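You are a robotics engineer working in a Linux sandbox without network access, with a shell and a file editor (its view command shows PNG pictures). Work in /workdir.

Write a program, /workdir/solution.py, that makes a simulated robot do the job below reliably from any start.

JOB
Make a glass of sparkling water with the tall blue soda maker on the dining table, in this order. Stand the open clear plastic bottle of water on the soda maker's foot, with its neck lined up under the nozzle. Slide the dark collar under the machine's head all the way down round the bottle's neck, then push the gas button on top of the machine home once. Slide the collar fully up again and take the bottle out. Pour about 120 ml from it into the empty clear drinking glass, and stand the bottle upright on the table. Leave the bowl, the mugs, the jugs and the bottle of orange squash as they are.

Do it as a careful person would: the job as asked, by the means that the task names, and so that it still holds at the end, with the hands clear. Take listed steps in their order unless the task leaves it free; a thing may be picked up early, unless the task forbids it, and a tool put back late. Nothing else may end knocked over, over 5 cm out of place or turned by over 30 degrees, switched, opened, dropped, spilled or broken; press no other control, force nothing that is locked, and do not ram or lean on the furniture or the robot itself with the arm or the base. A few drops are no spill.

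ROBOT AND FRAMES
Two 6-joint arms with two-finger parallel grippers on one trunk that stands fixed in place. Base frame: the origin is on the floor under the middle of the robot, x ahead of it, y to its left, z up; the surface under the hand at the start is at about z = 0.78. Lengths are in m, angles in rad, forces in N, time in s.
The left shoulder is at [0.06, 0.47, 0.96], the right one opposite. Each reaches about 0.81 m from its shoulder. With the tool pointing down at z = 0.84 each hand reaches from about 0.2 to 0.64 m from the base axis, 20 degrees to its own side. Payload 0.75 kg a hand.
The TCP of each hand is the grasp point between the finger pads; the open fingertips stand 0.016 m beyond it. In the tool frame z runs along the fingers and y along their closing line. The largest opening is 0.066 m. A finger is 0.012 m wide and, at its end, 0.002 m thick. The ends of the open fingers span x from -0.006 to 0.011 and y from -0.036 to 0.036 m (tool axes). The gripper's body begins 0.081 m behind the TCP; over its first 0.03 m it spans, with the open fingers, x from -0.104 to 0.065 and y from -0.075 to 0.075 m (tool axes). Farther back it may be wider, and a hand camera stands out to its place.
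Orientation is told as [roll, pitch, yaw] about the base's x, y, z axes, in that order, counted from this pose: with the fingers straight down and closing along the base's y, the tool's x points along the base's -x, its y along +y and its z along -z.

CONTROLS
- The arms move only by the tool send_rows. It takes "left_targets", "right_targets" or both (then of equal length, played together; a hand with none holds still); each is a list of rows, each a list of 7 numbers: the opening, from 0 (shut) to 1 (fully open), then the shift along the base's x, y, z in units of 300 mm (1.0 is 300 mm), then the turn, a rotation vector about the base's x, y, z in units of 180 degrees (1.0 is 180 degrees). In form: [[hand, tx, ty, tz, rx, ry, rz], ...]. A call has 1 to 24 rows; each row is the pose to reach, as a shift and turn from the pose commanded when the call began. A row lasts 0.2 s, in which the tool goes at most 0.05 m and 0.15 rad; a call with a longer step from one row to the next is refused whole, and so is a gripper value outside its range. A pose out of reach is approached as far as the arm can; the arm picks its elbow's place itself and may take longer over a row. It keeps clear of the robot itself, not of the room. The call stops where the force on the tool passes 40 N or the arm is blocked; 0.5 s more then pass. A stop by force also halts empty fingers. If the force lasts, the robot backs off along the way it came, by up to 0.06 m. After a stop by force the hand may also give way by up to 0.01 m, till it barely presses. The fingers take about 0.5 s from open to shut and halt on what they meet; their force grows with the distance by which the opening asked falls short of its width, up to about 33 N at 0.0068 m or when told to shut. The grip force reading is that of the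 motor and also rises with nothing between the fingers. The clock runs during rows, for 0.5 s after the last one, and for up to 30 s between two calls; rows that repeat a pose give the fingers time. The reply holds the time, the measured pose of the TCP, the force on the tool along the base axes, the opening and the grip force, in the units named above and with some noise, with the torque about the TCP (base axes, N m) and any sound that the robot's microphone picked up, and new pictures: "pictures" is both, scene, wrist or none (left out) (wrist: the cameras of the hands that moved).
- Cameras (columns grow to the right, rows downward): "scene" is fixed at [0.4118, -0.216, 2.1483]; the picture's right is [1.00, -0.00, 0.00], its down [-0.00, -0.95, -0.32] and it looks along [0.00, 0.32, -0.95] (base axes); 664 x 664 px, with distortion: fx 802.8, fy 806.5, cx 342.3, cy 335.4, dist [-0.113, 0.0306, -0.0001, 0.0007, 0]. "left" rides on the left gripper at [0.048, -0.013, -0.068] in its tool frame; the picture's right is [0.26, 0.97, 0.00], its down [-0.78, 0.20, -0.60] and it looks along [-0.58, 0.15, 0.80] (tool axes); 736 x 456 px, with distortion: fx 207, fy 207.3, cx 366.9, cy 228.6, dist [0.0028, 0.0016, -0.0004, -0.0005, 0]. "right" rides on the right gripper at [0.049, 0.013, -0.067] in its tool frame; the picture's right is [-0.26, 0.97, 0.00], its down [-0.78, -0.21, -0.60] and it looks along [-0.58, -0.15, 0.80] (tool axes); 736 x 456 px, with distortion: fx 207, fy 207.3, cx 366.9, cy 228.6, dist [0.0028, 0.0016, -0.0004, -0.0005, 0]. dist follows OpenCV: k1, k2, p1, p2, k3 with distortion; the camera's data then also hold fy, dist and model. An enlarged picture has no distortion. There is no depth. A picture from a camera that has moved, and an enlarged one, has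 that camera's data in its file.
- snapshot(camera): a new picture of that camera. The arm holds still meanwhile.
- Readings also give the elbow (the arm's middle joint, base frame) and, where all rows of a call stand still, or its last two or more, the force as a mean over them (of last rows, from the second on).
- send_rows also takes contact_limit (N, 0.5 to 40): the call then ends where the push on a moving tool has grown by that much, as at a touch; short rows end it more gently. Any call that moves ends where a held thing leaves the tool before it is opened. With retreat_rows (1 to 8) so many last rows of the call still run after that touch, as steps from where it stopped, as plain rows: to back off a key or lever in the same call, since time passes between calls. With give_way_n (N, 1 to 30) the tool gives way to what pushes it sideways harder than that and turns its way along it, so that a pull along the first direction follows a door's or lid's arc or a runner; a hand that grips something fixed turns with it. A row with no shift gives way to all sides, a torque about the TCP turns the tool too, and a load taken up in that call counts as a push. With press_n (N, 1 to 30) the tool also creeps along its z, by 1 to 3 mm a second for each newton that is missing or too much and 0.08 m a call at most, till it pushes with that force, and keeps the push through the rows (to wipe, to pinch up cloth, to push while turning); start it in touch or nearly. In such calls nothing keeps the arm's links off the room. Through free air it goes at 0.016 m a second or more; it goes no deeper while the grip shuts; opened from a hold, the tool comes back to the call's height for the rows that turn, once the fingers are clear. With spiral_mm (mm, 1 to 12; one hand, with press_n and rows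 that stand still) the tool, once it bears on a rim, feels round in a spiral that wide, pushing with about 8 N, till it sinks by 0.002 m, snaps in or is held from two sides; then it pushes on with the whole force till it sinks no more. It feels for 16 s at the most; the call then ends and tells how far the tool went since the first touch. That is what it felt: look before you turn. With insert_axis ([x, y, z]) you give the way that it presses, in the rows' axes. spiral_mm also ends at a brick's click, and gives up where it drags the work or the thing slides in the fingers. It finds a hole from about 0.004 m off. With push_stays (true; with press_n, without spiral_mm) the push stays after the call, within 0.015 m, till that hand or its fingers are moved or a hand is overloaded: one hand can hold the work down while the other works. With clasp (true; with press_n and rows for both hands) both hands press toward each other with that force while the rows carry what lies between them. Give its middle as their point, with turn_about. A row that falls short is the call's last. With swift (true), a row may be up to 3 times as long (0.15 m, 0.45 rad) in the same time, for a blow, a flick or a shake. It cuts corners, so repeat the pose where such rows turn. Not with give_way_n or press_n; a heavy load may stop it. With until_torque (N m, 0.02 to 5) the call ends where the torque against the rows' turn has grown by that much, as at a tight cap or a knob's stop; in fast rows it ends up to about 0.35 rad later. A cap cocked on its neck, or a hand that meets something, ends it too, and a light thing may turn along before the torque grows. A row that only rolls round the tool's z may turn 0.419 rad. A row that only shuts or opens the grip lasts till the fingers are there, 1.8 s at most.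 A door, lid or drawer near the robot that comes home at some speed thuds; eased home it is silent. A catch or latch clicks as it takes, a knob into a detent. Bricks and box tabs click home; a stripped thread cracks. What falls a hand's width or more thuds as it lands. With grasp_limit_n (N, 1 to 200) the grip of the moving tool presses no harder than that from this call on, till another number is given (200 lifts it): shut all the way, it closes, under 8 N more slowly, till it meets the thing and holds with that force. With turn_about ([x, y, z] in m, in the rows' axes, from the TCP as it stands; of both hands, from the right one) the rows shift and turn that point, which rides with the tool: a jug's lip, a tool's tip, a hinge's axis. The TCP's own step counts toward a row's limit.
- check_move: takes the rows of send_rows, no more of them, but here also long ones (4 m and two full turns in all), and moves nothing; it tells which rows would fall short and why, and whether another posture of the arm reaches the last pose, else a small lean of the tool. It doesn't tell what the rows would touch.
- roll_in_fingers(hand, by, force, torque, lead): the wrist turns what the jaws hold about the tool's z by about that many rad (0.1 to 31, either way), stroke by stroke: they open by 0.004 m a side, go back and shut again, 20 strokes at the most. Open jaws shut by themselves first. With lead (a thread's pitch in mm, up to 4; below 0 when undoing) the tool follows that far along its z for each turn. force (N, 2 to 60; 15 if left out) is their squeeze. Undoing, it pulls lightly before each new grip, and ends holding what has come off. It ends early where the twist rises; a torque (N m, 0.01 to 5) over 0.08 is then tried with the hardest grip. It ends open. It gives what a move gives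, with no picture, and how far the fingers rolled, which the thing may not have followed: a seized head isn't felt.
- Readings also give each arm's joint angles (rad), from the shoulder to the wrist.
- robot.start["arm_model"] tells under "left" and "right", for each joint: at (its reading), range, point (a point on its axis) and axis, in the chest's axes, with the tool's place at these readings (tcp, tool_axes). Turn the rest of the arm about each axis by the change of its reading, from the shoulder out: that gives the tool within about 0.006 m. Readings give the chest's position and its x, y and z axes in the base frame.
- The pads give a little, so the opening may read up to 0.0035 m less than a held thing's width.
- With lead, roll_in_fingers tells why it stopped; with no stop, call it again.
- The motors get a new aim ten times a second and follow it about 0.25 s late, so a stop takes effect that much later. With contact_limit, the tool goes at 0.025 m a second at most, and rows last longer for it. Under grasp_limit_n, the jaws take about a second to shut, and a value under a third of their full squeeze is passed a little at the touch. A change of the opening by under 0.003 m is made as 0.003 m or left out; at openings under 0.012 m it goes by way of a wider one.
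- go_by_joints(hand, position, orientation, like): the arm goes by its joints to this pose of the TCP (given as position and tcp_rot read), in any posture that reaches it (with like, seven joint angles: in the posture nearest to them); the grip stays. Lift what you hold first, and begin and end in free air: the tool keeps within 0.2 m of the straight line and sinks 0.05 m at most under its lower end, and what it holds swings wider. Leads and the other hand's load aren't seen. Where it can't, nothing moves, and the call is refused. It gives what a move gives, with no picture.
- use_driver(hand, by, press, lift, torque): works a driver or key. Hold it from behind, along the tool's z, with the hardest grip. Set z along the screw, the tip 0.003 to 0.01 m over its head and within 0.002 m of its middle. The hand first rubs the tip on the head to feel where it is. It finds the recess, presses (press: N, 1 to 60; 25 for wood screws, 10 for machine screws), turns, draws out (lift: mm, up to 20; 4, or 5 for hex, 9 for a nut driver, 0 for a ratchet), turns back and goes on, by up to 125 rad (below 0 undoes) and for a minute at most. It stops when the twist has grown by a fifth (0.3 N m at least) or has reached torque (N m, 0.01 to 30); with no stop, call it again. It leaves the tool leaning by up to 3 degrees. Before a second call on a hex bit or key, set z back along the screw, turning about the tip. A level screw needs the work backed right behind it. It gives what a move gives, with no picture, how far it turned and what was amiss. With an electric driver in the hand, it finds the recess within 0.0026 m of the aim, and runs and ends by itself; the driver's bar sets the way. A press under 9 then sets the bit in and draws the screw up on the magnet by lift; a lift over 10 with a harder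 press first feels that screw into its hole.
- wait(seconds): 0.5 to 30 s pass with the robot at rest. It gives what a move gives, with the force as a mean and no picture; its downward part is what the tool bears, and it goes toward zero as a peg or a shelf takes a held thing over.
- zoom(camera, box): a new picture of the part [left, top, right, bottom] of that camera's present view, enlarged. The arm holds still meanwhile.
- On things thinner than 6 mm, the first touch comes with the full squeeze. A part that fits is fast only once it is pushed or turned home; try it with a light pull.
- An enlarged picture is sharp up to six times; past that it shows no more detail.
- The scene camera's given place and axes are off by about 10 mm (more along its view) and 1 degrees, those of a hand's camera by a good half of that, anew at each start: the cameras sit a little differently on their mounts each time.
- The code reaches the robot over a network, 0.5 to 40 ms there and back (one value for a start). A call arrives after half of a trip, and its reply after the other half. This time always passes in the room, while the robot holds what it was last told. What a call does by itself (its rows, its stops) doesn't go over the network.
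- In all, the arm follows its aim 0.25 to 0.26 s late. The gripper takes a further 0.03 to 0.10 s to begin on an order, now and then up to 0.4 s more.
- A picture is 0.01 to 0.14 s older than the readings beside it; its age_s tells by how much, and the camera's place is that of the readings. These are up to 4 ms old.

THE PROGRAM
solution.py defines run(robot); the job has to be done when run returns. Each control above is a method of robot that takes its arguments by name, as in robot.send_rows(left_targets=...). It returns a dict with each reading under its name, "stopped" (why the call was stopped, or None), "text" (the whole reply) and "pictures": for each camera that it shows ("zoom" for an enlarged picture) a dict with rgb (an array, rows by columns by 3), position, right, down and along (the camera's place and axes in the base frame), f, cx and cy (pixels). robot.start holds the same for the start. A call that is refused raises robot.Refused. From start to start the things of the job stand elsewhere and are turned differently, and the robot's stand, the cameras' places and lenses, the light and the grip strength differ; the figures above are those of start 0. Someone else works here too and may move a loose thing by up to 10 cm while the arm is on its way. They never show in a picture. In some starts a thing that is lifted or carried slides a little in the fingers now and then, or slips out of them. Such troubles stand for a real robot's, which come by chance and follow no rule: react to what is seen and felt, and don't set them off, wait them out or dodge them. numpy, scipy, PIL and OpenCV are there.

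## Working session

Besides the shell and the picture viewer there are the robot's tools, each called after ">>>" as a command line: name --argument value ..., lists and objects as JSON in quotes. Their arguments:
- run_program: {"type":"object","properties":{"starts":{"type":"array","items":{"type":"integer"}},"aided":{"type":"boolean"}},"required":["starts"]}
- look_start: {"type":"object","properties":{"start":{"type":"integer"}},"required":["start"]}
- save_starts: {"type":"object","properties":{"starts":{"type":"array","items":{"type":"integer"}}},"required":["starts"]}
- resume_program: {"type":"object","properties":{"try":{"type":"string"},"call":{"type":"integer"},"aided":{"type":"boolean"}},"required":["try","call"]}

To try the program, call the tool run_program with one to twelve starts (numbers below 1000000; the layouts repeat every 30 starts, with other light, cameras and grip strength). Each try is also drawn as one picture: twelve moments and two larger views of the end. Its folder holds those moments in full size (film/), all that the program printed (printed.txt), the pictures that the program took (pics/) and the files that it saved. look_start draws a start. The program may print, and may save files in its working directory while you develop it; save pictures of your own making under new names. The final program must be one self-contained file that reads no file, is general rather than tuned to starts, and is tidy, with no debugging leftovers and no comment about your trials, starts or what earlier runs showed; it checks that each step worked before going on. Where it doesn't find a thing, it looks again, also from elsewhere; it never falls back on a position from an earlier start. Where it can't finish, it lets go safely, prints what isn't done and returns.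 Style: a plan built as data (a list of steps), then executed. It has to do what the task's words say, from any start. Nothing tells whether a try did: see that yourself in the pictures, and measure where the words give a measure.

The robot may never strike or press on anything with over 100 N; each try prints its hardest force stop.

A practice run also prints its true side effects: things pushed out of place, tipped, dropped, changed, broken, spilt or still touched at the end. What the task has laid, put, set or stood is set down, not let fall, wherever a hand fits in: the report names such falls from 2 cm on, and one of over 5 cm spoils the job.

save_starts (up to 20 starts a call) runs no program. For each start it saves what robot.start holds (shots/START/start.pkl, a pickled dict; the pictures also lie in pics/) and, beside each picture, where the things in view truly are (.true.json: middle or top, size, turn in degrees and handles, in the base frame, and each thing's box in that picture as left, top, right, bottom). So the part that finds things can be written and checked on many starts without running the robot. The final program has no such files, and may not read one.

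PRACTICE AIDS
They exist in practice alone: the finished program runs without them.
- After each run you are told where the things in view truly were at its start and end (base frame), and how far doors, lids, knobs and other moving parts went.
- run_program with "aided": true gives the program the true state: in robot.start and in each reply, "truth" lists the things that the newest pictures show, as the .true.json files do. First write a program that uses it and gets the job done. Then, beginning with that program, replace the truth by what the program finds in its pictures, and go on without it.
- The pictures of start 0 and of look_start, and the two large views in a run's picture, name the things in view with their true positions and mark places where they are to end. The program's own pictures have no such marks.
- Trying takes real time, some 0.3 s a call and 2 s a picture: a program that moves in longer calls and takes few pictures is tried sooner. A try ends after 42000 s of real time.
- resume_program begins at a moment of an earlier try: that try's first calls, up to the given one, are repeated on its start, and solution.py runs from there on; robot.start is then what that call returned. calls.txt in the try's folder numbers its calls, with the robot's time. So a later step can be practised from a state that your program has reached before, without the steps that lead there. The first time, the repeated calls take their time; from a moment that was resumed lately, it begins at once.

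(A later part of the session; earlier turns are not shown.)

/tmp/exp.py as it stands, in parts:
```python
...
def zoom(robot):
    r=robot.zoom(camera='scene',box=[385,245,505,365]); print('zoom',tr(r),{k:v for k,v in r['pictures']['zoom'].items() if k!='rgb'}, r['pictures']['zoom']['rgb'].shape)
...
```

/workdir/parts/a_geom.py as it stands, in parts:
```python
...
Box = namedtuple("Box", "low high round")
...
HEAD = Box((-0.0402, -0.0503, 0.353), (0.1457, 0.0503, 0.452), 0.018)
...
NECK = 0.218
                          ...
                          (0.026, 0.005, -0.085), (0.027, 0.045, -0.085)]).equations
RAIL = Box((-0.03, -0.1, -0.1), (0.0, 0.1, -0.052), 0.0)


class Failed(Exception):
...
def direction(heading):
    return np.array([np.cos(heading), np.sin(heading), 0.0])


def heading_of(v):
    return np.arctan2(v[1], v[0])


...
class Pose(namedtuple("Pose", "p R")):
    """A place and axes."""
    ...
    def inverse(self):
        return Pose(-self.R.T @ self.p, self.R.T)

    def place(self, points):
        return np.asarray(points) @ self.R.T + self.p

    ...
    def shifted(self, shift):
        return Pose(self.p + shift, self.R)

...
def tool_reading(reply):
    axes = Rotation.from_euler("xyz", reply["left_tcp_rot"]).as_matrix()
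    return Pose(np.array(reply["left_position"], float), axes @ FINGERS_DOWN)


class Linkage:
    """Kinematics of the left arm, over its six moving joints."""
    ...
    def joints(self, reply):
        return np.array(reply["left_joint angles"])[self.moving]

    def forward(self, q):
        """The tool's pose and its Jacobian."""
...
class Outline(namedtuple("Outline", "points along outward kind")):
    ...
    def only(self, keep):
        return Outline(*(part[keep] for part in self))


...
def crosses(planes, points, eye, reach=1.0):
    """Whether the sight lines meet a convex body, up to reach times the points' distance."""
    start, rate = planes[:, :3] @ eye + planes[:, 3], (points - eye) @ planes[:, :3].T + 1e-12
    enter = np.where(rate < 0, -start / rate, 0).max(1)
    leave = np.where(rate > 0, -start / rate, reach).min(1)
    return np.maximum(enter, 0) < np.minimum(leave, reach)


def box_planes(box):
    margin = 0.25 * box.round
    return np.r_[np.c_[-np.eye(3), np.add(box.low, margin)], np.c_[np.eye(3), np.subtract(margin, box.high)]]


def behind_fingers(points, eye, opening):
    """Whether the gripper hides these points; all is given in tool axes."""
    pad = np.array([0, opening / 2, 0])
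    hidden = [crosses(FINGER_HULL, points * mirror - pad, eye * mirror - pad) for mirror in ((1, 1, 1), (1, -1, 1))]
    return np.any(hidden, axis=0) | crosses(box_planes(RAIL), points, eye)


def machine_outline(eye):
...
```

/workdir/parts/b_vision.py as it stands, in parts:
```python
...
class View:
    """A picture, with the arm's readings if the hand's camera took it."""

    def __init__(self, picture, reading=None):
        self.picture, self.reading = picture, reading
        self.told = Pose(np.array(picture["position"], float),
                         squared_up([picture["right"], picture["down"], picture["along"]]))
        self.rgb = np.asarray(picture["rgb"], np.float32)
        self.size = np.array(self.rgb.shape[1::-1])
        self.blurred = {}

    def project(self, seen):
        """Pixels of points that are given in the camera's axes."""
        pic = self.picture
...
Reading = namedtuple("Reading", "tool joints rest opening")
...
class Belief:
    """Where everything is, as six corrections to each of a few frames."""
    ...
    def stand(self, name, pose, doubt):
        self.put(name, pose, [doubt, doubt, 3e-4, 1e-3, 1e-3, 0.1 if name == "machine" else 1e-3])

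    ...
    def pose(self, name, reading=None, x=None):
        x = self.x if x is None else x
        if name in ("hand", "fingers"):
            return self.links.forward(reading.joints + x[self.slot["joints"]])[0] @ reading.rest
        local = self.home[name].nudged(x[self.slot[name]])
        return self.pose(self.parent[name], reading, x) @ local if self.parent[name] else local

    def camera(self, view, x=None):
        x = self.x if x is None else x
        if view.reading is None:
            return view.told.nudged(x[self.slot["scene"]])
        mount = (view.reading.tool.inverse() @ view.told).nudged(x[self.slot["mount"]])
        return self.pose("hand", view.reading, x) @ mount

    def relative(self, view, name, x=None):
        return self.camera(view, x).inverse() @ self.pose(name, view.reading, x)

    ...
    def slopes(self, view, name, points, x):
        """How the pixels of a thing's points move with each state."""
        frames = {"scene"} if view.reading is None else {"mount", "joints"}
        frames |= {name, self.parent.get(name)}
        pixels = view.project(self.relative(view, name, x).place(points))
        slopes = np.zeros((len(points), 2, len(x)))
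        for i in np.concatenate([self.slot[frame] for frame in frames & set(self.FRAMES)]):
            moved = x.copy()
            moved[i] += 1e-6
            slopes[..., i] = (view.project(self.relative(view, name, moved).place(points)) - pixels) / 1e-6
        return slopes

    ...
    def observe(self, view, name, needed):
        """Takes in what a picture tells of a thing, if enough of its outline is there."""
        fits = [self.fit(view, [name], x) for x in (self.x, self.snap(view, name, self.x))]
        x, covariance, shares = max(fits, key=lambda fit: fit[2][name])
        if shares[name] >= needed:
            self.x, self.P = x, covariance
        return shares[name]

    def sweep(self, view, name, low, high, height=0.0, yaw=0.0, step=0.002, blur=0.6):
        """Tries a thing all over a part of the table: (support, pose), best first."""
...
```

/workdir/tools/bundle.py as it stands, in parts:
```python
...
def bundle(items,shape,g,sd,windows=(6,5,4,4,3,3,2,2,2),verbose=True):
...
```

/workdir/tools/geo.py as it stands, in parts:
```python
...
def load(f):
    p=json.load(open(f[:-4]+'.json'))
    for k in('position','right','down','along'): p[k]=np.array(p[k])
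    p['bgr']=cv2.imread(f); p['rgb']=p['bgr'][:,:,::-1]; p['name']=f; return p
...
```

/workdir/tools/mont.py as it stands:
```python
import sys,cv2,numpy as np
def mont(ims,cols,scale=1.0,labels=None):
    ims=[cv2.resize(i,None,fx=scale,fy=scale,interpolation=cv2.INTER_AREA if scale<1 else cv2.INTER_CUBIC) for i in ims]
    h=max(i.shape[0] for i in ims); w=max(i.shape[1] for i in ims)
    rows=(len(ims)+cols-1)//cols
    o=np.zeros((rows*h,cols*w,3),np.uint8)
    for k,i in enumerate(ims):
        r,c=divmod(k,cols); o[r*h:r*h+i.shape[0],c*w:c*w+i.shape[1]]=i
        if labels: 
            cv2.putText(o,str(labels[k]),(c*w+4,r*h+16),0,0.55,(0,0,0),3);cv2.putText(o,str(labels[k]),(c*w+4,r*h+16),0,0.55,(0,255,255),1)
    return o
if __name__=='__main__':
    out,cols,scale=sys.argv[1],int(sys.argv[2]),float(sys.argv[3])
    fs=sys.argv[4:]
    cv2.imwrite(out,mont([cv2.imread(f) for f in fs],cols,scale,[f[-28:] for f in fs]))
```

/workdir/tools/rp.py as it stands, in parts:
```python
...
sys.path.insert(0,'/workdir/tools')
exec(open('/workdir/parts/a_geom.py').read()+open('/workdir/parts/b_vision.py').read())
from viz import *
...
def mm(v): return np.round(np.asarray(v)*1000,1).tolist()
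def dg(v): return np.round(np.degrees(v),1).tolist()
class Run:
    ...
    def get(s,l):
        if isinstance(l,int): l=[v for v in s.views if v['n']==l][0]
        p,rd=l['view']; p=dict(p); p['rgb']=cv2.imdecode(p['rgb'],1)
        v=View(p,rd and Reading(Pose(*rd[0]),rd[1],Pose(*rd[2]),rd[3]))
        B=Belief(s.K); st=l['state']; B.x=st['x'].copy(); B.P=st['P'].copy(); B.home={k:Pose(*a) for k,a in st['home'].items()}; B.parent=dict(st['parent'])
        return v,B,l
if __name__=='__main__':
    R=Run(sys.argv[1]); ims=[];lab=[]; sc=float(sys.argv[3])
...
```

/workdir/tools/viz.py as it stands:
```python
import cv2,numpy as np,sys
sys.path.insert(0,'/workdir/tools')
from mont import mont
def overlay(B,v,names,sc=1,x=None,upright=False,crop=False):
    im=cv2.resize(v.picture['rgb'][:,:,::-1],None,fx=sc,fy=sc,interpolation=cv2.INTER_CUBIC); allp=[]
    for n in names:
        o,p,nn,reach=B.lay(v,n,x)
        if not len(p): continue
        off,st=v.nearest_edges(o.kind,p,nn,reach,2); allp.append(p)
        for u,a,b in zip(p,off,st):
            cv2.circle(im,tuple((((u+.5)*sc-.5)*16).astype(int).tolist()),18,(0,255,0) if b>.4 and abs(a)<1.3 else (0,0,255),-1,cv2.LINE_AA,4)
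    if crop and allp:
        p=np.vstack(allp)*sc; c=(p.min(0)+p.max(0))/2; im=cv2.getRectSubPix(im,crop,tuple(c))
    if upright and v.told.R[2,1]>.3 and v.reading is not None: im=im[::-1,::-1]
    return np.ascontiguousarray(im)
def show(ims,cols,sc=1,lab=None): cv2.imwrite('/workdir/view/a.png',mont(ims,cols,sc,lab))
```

View /workdir/view/a.png

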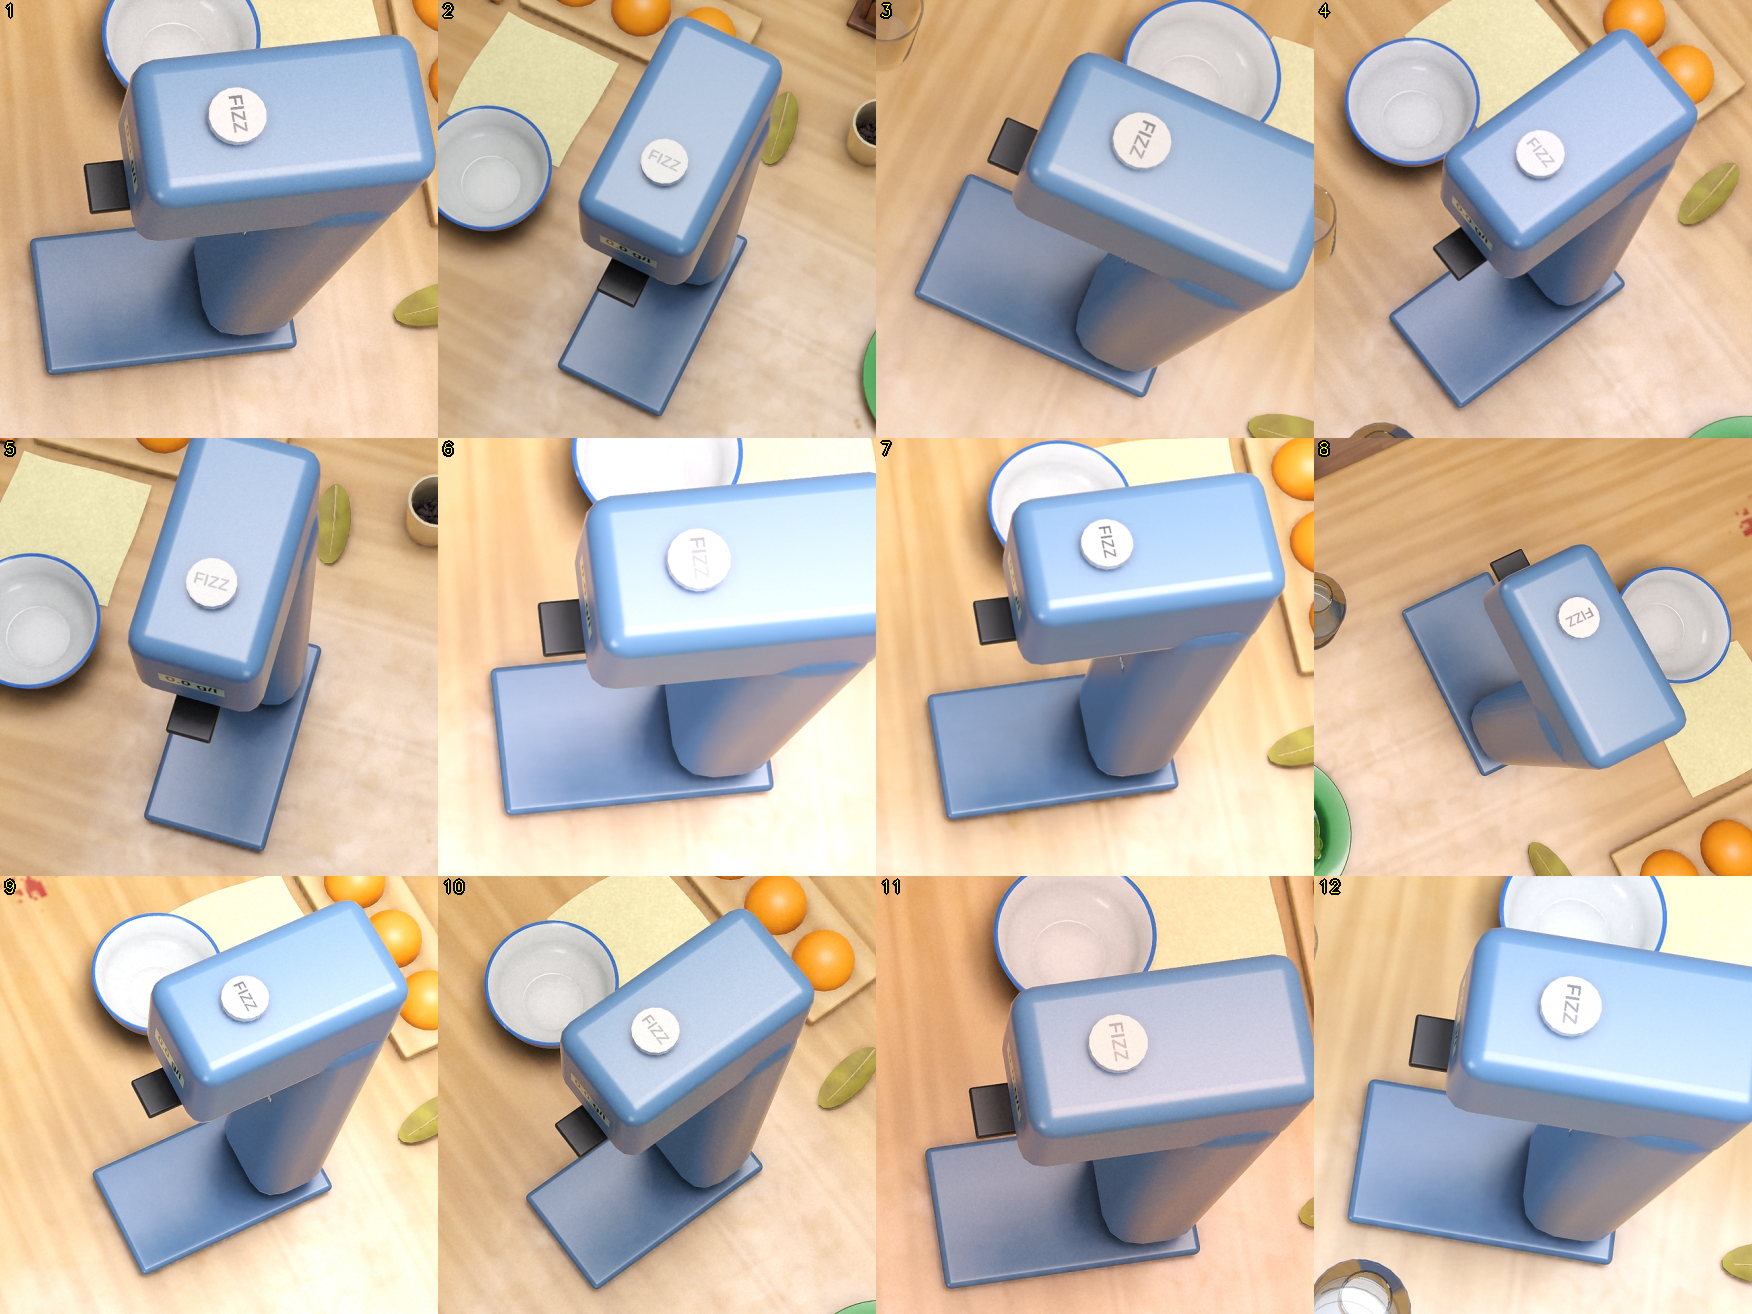

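```bash
cd /workdir; python3 - <<'E'
import re
b=open('parts/b_vision.py').read(); a=open('parts/a_geom.py').read()
b=b.replace('''    """A picture, with the arm's readings if the hand's camera took it."""

    def __init__(self, picture, reading=None):
        self.picture, self.reading = picture, reading
''','''    """A picture from the hand's camera or the scene camera, with the arm's readings."""

    def __init__(self, picture, reading, on_hand):
        self.picture, self.reading, self.on_hand = picture, reading, on_hand
''')
b=b.replace('''        if view.reading is None:
            return view.told.nudged''','''        if not view.on_hand:
            return view.told.nudged''')
b=b.replace('''        if view.reading is None:
            return outline
        mount = self.pose("hand", view.reading).inverse() @ self.camera(view)
        return outline.only(~behind_fingers((mount @ relative).place(outline.points), mount.p, view.reading.opening))
''','''        """The part of an outline that neither the hand nor the machine's head covers."""
        seen, camera = relative.place(outline.points), self.camera(view)
        lens = self.pose("hand", view.reading).inverse() @ camera
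        hidden = behind_fingers(lens.place(seen), lens.p, view.reading.opening)
        if not view.on_hand:
            hidden |= crosses(box_planes(WRIST), lens.place(seen), lens.p)
            if "machine" in self.home:
                lens = self.pose("machine").inverse() @ camera
                hidden |= crosses(box_planes(HEAD), lens.place(seen), lens.p) & (outline.kind != "blue") & (outline.kind != "pale")
        return outline.only(~hidden)
''')
b=b.replace('''        frames = {"scene"} if view.reading is None else {"mount", "joints"}
        frames |= {name, self.parent.get(name)}
''','''        frames = {"joints", "mount" if view.on_hand else "scene", name, self.parent.get(name)}
''')
a=a.replace('''RAIL = Box((-0.03, -0.1, -0.1), (0.0, 0.1, -0.052), 0.0)
''','''RAIL = Box((-0.03, -0.1, -0.1), (0.0, 0.1, -0.052), 0.0)
WRIST = Box((-0.06, -0.055, -0.3), (0.075, 0.055, -0.052), 0.0)
''')
open('parts/b_vision.py','w').write(b); open('parts/a_geom.py','w').write(a)
r=open('tools/rp.py').read()
r=r.replace("v=View(p,rd and Reading(Pose(*rd[0]),rd[1],Pose(*rd[2]),rd[3]))","on=l.get('on_hand',rd is not None); rd=rd or s.views[0]['view'][1]; v=View(p,Reading(Pose(*rd[0]),rd[1],Pose(*rd[2]),rd[3]),on)")
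r=r.replace("if __name__","""def picture(f):
    p=json.load(open(f.replace('.png','.json'))); p['rgb']=cv2.imread(f)[:,:,::-1].copy(); return p
def start_of(s):
    r=pickle.load(open(f'/workdir/shots/{s}/start.pkl','rb')); T={t['name']:t for t in json.load(open(f'/workdir/shots/{s}/pics/000_scene.true.json'))['things']}
    K=Linkage(r); tool=tool_reading(r); q=K.joints(r); rd=Reading(tool,q,K.forward(q)[0].inverse()@tool,r['left_opening']); return r,T,K,rd
if __name__""")
open('tools/rp.py','w').write(r)
v=open('tools/viz.py').read().replace("v.reading is not None","v.on_hand"); open('tools/viz.py','w').write(v)
E
cat > tools/t_zoom.py <<'E'
from rp import *
ims=[]
for s in range(1,13):
    r,T,K,rd=start_of(s); B=Belief(K); t0=time.time()
    v=View(r['pictures']['scene'],rd,False); Z=[View(picture(f),rd,False) for f in sorted(glob.glob(f'/workdir/runs/015_start{s}/pics/*zoom.png'))]
    c=B.sweep(v,'machine',(.42,-.3),(.8,.6),step=.01,blur=3); B.stand('machine',c[0][1],.03); sh=B.observe(v,'machine',.3); sz=B.observe(Z[0],'machine',.3)
    m=B.pose('machine'); e=m.p-T["soda maker's seat"]['top']; o=f'{s} mach {sh:.2f} {sz:.2f} {mm(e[:2])} yaw {dg(heading_of(m.R[:,0]))}'
    ims.append(overlay(B,Z[0],['machine'],1)[::2,::2][:300,:300].copy())
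    for n,tn,h,z in(('bottle','soda bottle',NECK,Z[1]),('glass','juice glass',0,Z[2])):
        tr=np.array(T[tn]['centre'])[:2]
        c=B.sweep(v,n,tr-.03,tr+.03,h); B.stand(n,c[0][1],.005); sh=B.observe(v,n,.3); sz=B.observe(z,n,.3)
        o+=f' | {n} {c[0][0]:.2f} sh {sh:.2f} {sz:.2f} err {mm((B.pose("machine").inverse()@B.pose(n)).p[:2]-(tr-T["soda maker\'s seat"]["top"][:2]))}'
        ims.append(overlay(B,z,[n],1.5,crop=(300,300)))
        keep=B.home[n],B.x.copy(),B.P.copy(); fal=[]
        for k in range(6):
            B.stand(n,keep[0].shifted(direction(k+.3)*(.02+.02*k)),.005); fal.append(B.observe(z,n,9))
        B.home[n],B.x,B.P=keep; o+=f' false {max(fal):.2f}'
    print(o,round(time.time()-t0,1),flush=True)
show(ims,6)
E
cd tools; python3 t_zoom.py
```

```text
1 mach 0.74 0.59 [-4.3, 4.8] yaw 0.2 | bottle 0.81 sh 0.85 0.76 err [-0.9, -0.7] false 0.74 | glass 0.82 sh 0.92 0.92 err [-0.7, -0.3] false 0.92 1.6
2 mach 0.80 0.64 [-0.2, -5.5] yaw -0.0 | bottle 0.78 sh 0.84 0.65 err [-2.4, 0.2] false 0.59 | glass 0.85 sh 0.93 0.97 err [-1.6, 0.8] false 0.96 1.2
3 mach 0.76 0.59 [0.4, 3.7] yaw 0.2 | bottle 0.84 sh 0.88 0.50 err [-1.4, -1.4] false 0.67 | glass 0.66 sh 0.90 0.82 err [-1.0, -0.0] false 0.89 1.3
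4 mach 0.73 0.52 [0.7, 1.1] yaw 1.0 | bottle 0.85 sh 0.88 0.62 err [-2.5, 0.2] false 0.63 | glass 0.86 sh 0.87 0.91 err [-0.4, 0.3] false 0.90 1.2
5 mach 0.75 0.54 [1.5, -6.0] yaw 0.5 | bottle 0.83 sh 0.88 0.66 err [-2.7, 1.3] false 0.62 | glass 0.80 sh 0.93 0.92 err [-0.9, 1.9] false 0.93 1.3
6 mach 0.76 0.63 [8.1, 1.1] yaw -0.6 | bottle 0.59 sh 0.71 0.74 err [-1.0, -2.0] false 0.75 | glass 0.83 sh 0.98 0.94 err [-1.5, -0.4] false 0.97 1.6
7 mach 0.79 0.53 [0.7, 7.5] yaw 0.7 | bottle 0.84 sh 0.90 0.66 err [-2.4, -2.4] false 0.68 | glass 0.51 sh 0.61 0.70 err [-1.5, 0.4] false 0.78 1.3
8 mach 0.78 0.70 [-5.9, -5.0] yaw 0.7 | bottle 0.86 sh 0.90 0.72 err [-1.4, -1.2] false 0.78 | glass 0.58 sh 0.78 0.78 err [-0.9, 0.3] false 0.90 1.2
9 mach 0.86 0.56 [10.7, -3.3] yaw -0.0 | bottle 0.80 sh 0.85 0.62 err [-0.2, -5.9] false 0.66 | glass 0.64 sh 0.88 0.84 err [-1.5, -7.4] false 0.87 1.3
10 mach 0.79 0.66 [-8.1, -0.3] yaw 0.7 | bottle 0.83 sh 0.87 0.63 err [-0.9, -1.1] false 0.64 | glass 0.72 sh 0.92 0.92 err [-0.8, 0.3] false 0.91 1.3
11 mach 0.70 0.58 [5.4, -12.9] yaw -1.4 | bottle 0.78 sh 0.85 0.63 err [-1.5, -1.1] false 0.76 | glass 0.73 sh 0.96 0.92 err [-0.8, -0.1] false 0.91 1.9
12 mach 0.86 0.61 [9.2, -8.8] yaw 0.1 | bottle 0.75 sh 0.83 0.64 err [-1.3, -1.2] false 0.66 | glass 0.71 sh 0.90 0.86 err [-0.8, -0.2] false 0.90 1.8
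```

View /workdir/view/a.png

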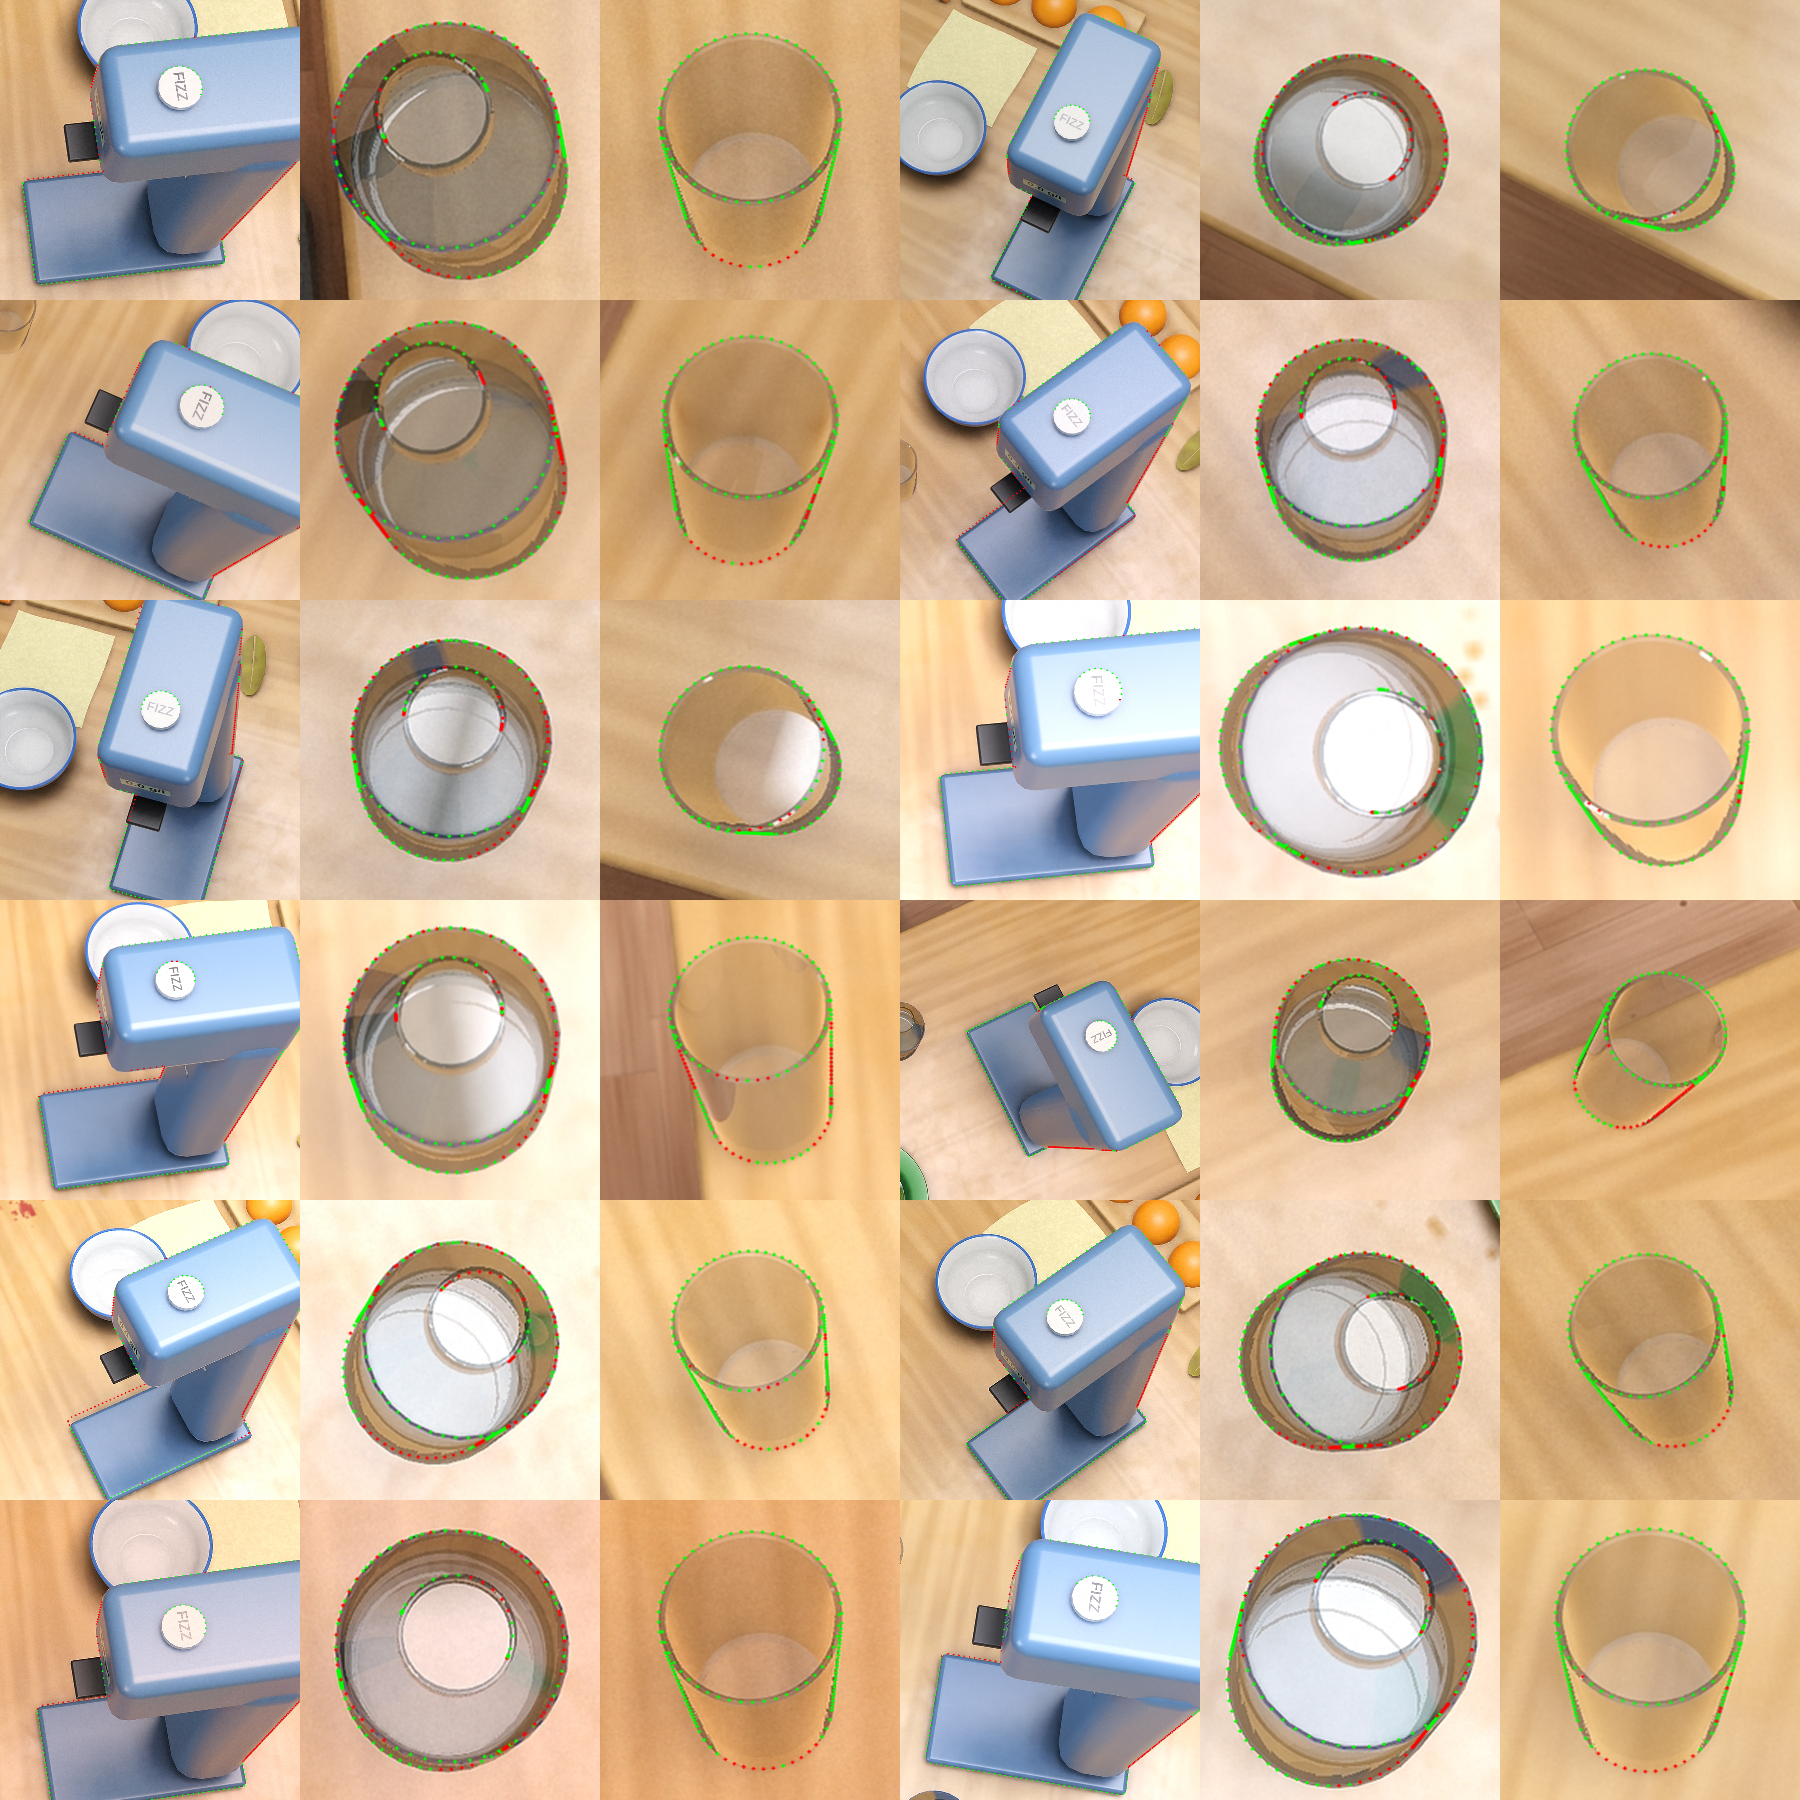

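```bash
cd /workdir; cat tools/bundle.py | head -60; python3 - <<'E'
import sys; sys.path.insert(0,'/workdir/tools')
import cv2,glob
from mont import mont
ims=[]
for s,box in ((9,(120,400,420,620)),(7,(60,360,360,580)),(11,(60,400,360,620)),(2,(160,420,460,640))):
    f=sorted(glob.glob(f'/workdir/runs/015_start{s}/pics/*zoom.png')); ims.append(cv2.imread(f[0])[box[1]:box[3],box[0]:box[2]].copy())
cv2.imwrite('/workdir/view/a.png',mont(ims,2,2.5,None))
E
```

```text
from rp import *
def bundle(items,shape,g,sd,windows=(6,5,4,4,3,3,2,2,2),verbose=True):
    "items: [view, relative pose, prior sd(6) in the thing's frame]; shape(g,eye)->Outline with a fixed count"
    keys=list(sd); X=[np.zeros(6) for _ in items]; g0=dict(g)
    rel=lambda it,x: it[1]@Pose(x[:3],turn(x[3:]))
    for w in windows:
        A=np.diag([1/sd[k]**2 for k in keys]); b=np.array([(g0[k]-g[k])/sd[k]**2 for k in keys]); keepv=[]; tot=[]
        for it,x in zip(items,X):
            v=it[0]; r=rel(it,x); eye=r.inverse().p; o=shape(g,eye)
            idx=np.arange(len(o.kind)); o2=o._replace(along=o.along*(1+idx[:,None]*1e-6))
            if len(it)>3: o2=it[3].unhidden(v,o2,r)
            oo,p,n,reach=v.lay(o2,r); idx=np.round((np.linalg.norm(oo.along,axis=1)-1)*1e6).astype(int)
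            off,st=v.nearest_edges(oo.kind,p,n,reach,w); W=st*(st>.25)/(1+(off/(.3*w))**2)
            f=lambda gg,xx: ((v.project(rel(it,xx).place(shape(gg,eye).points[idx]))-p)*n).sum(1)
            Jx=np.array([f(g,x+e*1e-6)/1e-6 for e in np.eye(6)]).T
            Jg=np.array([(f({**g,k:g[k]+1e-8},x) if len(shape({**g,k:g[k]+1e-8},eye).kind)==len(o.kind) else 0*off)/1e-8 for k in keys]).T
            Pm=np.diag(1/np.square(it[2])); H=np.linalg.inv(Jx.T@(Jx*W[:,None])+Pm); Hg=Jx.T@(Jg*W[:,None]); bx=Jx.T@(W*off)-Pm@x
            A+=Jg.T@(Jg*W[:,None])-Hg.T@H@Hg; b+=Jg.T@(W*off)-Hg.T@H@bx; keepv.append((H,Hg,bx)); tot+=list(off[st>.4])
        dgv=np.linalg.solve(A,b); g=dict(g)
        for k,a in zip(keys,dgv): g[k]+=a
        X=[x+H@(bx-Hg@dgv) for x,(H,Hg,bx) in zip(X,keepv)]
        if verbose: print(w,len(tot),np.median(np.abs(tot)).round(2),{k:round(float(g[k])*1000,2) for k in keys})
    return g,[rel(it,x) for it,x in zip(items,X)],X
def draw(v,o,r,sc=1.3):
    class D:
        def lay(s,v,n,x): return v.lay(o,r)
    return overlay(D(),v,['x'],sc,upright=True)
```

View /workdir/view/a.png

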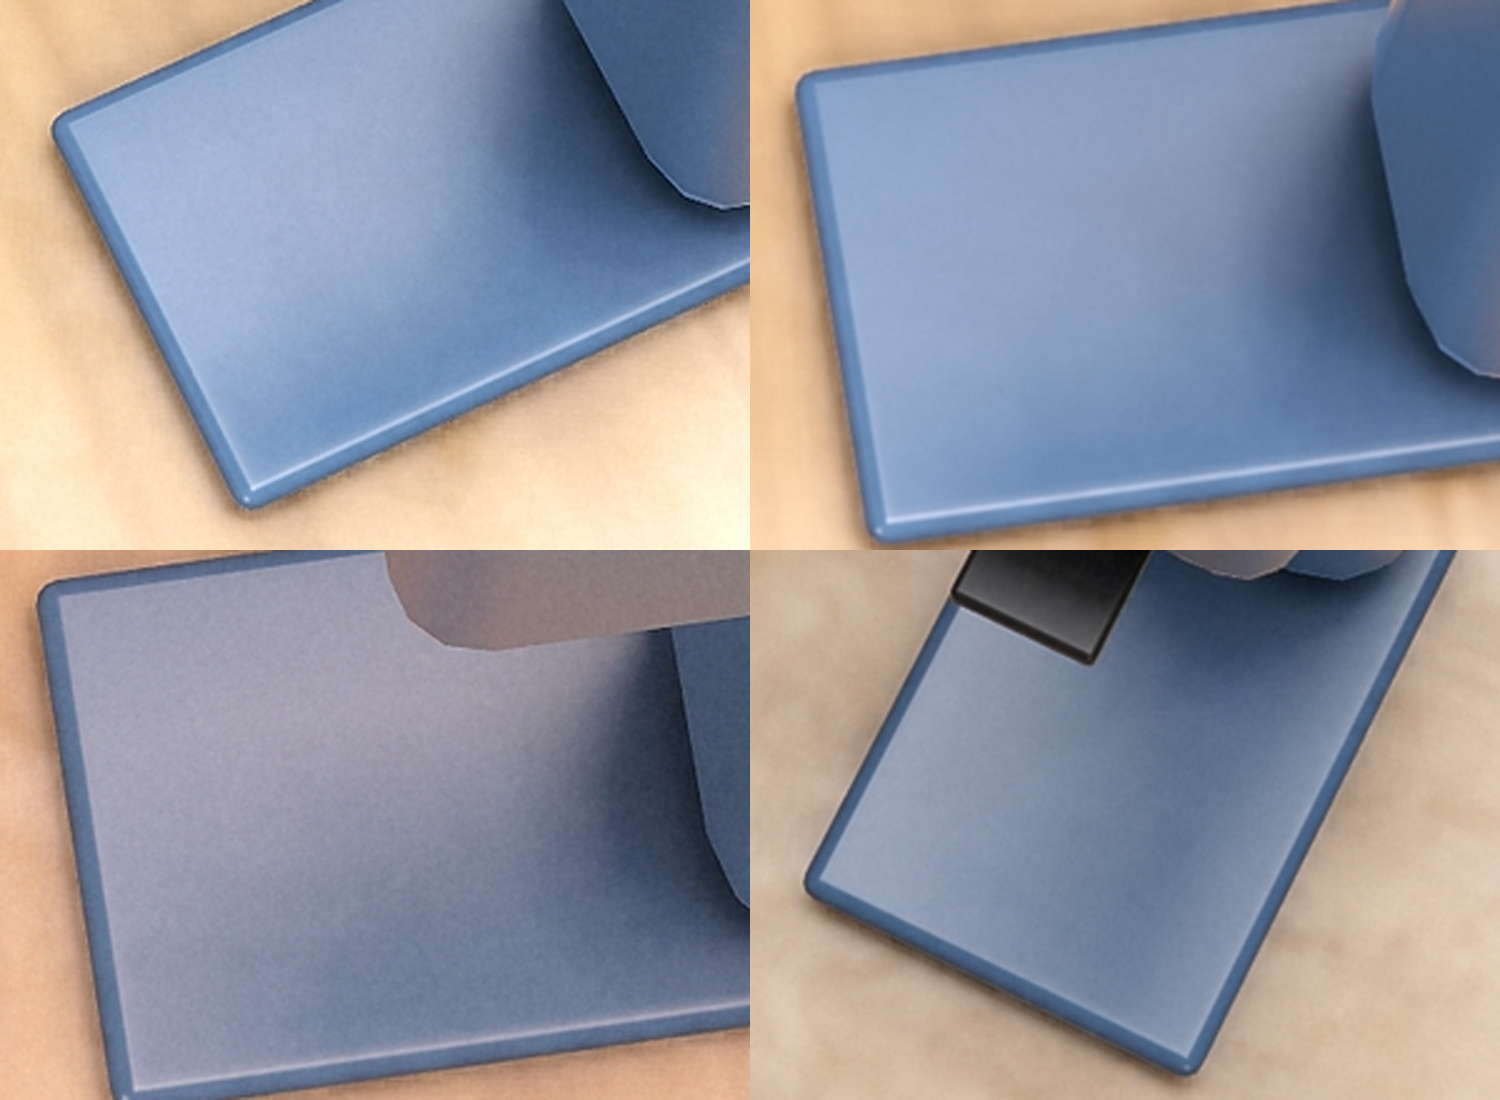

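```bash
cd /workdir/tools; cat > t_shape.py <<'E'
import rp
from bundle import *
items=[]
for s in range(1,13):
    r,T,K,rd=start_of(s); B=Belief(K)
    v=View(r['pictures']['scene'],rd,False); Z=[View(picture(f),rd,False) for f in sorted(glob.glob(f'/workdir/runs/015_start{s}/pics/*zoom.png'))]
    c=B.sweep(v,'machine',(.42,-.3),(.8,.6),step=.01,blur=3); B.stand('machine',c[0][1],.03); P=B.P.copy(); B.observe(v,'machine',.3); B.P=P
    print(s,B.observe(Z[0],'machine',.3))
    if s!=9: items.append([Z[0],B.relative(Z[0],'machine'),[.01]*3+[.02]*3])
def shape(g,eye):
    rp.FOOT=Box((g['fx0'],-g['fy'],0),(g['fx1'],g['fy'],.015),g['fr'])
    rp.HEAD=Box((g['hx0'],-g['hy'],.353),(g['hx1'],g['hy'],.452),g['hr'])
    rp.COLUMN=Box((.0643,-g['cy'],.01),(g['cx1'],g['cy'],.40),g['cr'])
    rp.BUTTON_RADIUS=g['br']
    return rp.machine_outline(eye)
g=dict(fx0=-.08,fx1=.15,fy=.065,fr=.006,hx0=-.0402,hx1=.1457,hy=.0503,hr=.018,cy=.0532,cx1=.1463,cr=.0264,br=.0178)
sd={k:.0005 for k in g}; sd.update(fr=.002,hx0=1e-4,hy=1e-4,cy=.002,cx1=.002,cr=.002)
g,rel,X=bundle(items,shape,g,sd,windows=(6,4,3,3,2,2))
E
python3 t_shape.py
```

```text
1 0.5841584158415841
2 0.6390243902439025
3 0.5891891891891892
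4 0.6407766990291263
5 0.6345177664974619
6 0.6338797814207651
7 0.5350877192982456
8 0.7081081081081081
9 0.5748792270531401
10 0.6534653465346535
11 0.5794871794871795
12 0.6397849462365591
6 1582 0.33 {'fx0': -80.09, 'fx1': 150.49, 'fy': 65.05, 'fr': 7.17, 'hx0': -40.17, 'hx1': 145.63, 'hy': 50.13, 'hr': 17.82, 'cy': 52.93, 'cx1': 146.86, 'cr': 27.75, 'br': 17.6}
4 1556 0.17 {'fx0': -80.17, 'fx1': 150.49, 'fy': 65.04, 'fr': 7.09, 'hx0': -40.22, 'hx1': 145.66, 'hy': 50.13, 'hr': 17.62, 'cy': 52.83, 'cx1': 147.31, 'cr': 28.11, 'br': 17.63}
3 1533 0.15 {'fx0': -80.21, 'fx1': 150.44, 'fy': 65.03, 'fr': 7.1, 'hx0': -40.25, 'hx1': 145.68, 'hy': 50.13, 'hr': 17.52, 'cy': 52.76, 'cx1': 147.48, 'cr': 28.05, 'br': 17.66}
3 1535 0.14 {'fx0': -80.18, 'fx1': 150.44, 'fy': 65.02, 'fr': 7.17, 'hx0': -40.25, 'hx1': 145.66, 'hy': 50.14, 'hr': 17.47, 'cy': 52.67, 'cx1': 147.59, 'cr': 28.07, 'br': 17.68}
2 1520 0.14 {'fx0': -80.17, 'fx1': 150.41, 'fy': 65.03, 'fr': 7.26, 'hx0': -40.26, 'hx1': 145.67, 'hy': 50.18, 'hr': 17.54, 'cy': 52.45, 'cx1': 147.61, 'cr': 27.67, 'br': 17.7}
2 1513 0.13 {'fx0': -80.14, 'fx1': 150.42, 'fy': 65.03, 'fr': 7.29, 'hx0': -40.25, 'hx1': 145.67, 'hy': 50.19, 'hr': 17.56, 'cy': 52.26, 'cx1': 147.62, 'cr': 27.45, 'br': 17.71}
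```

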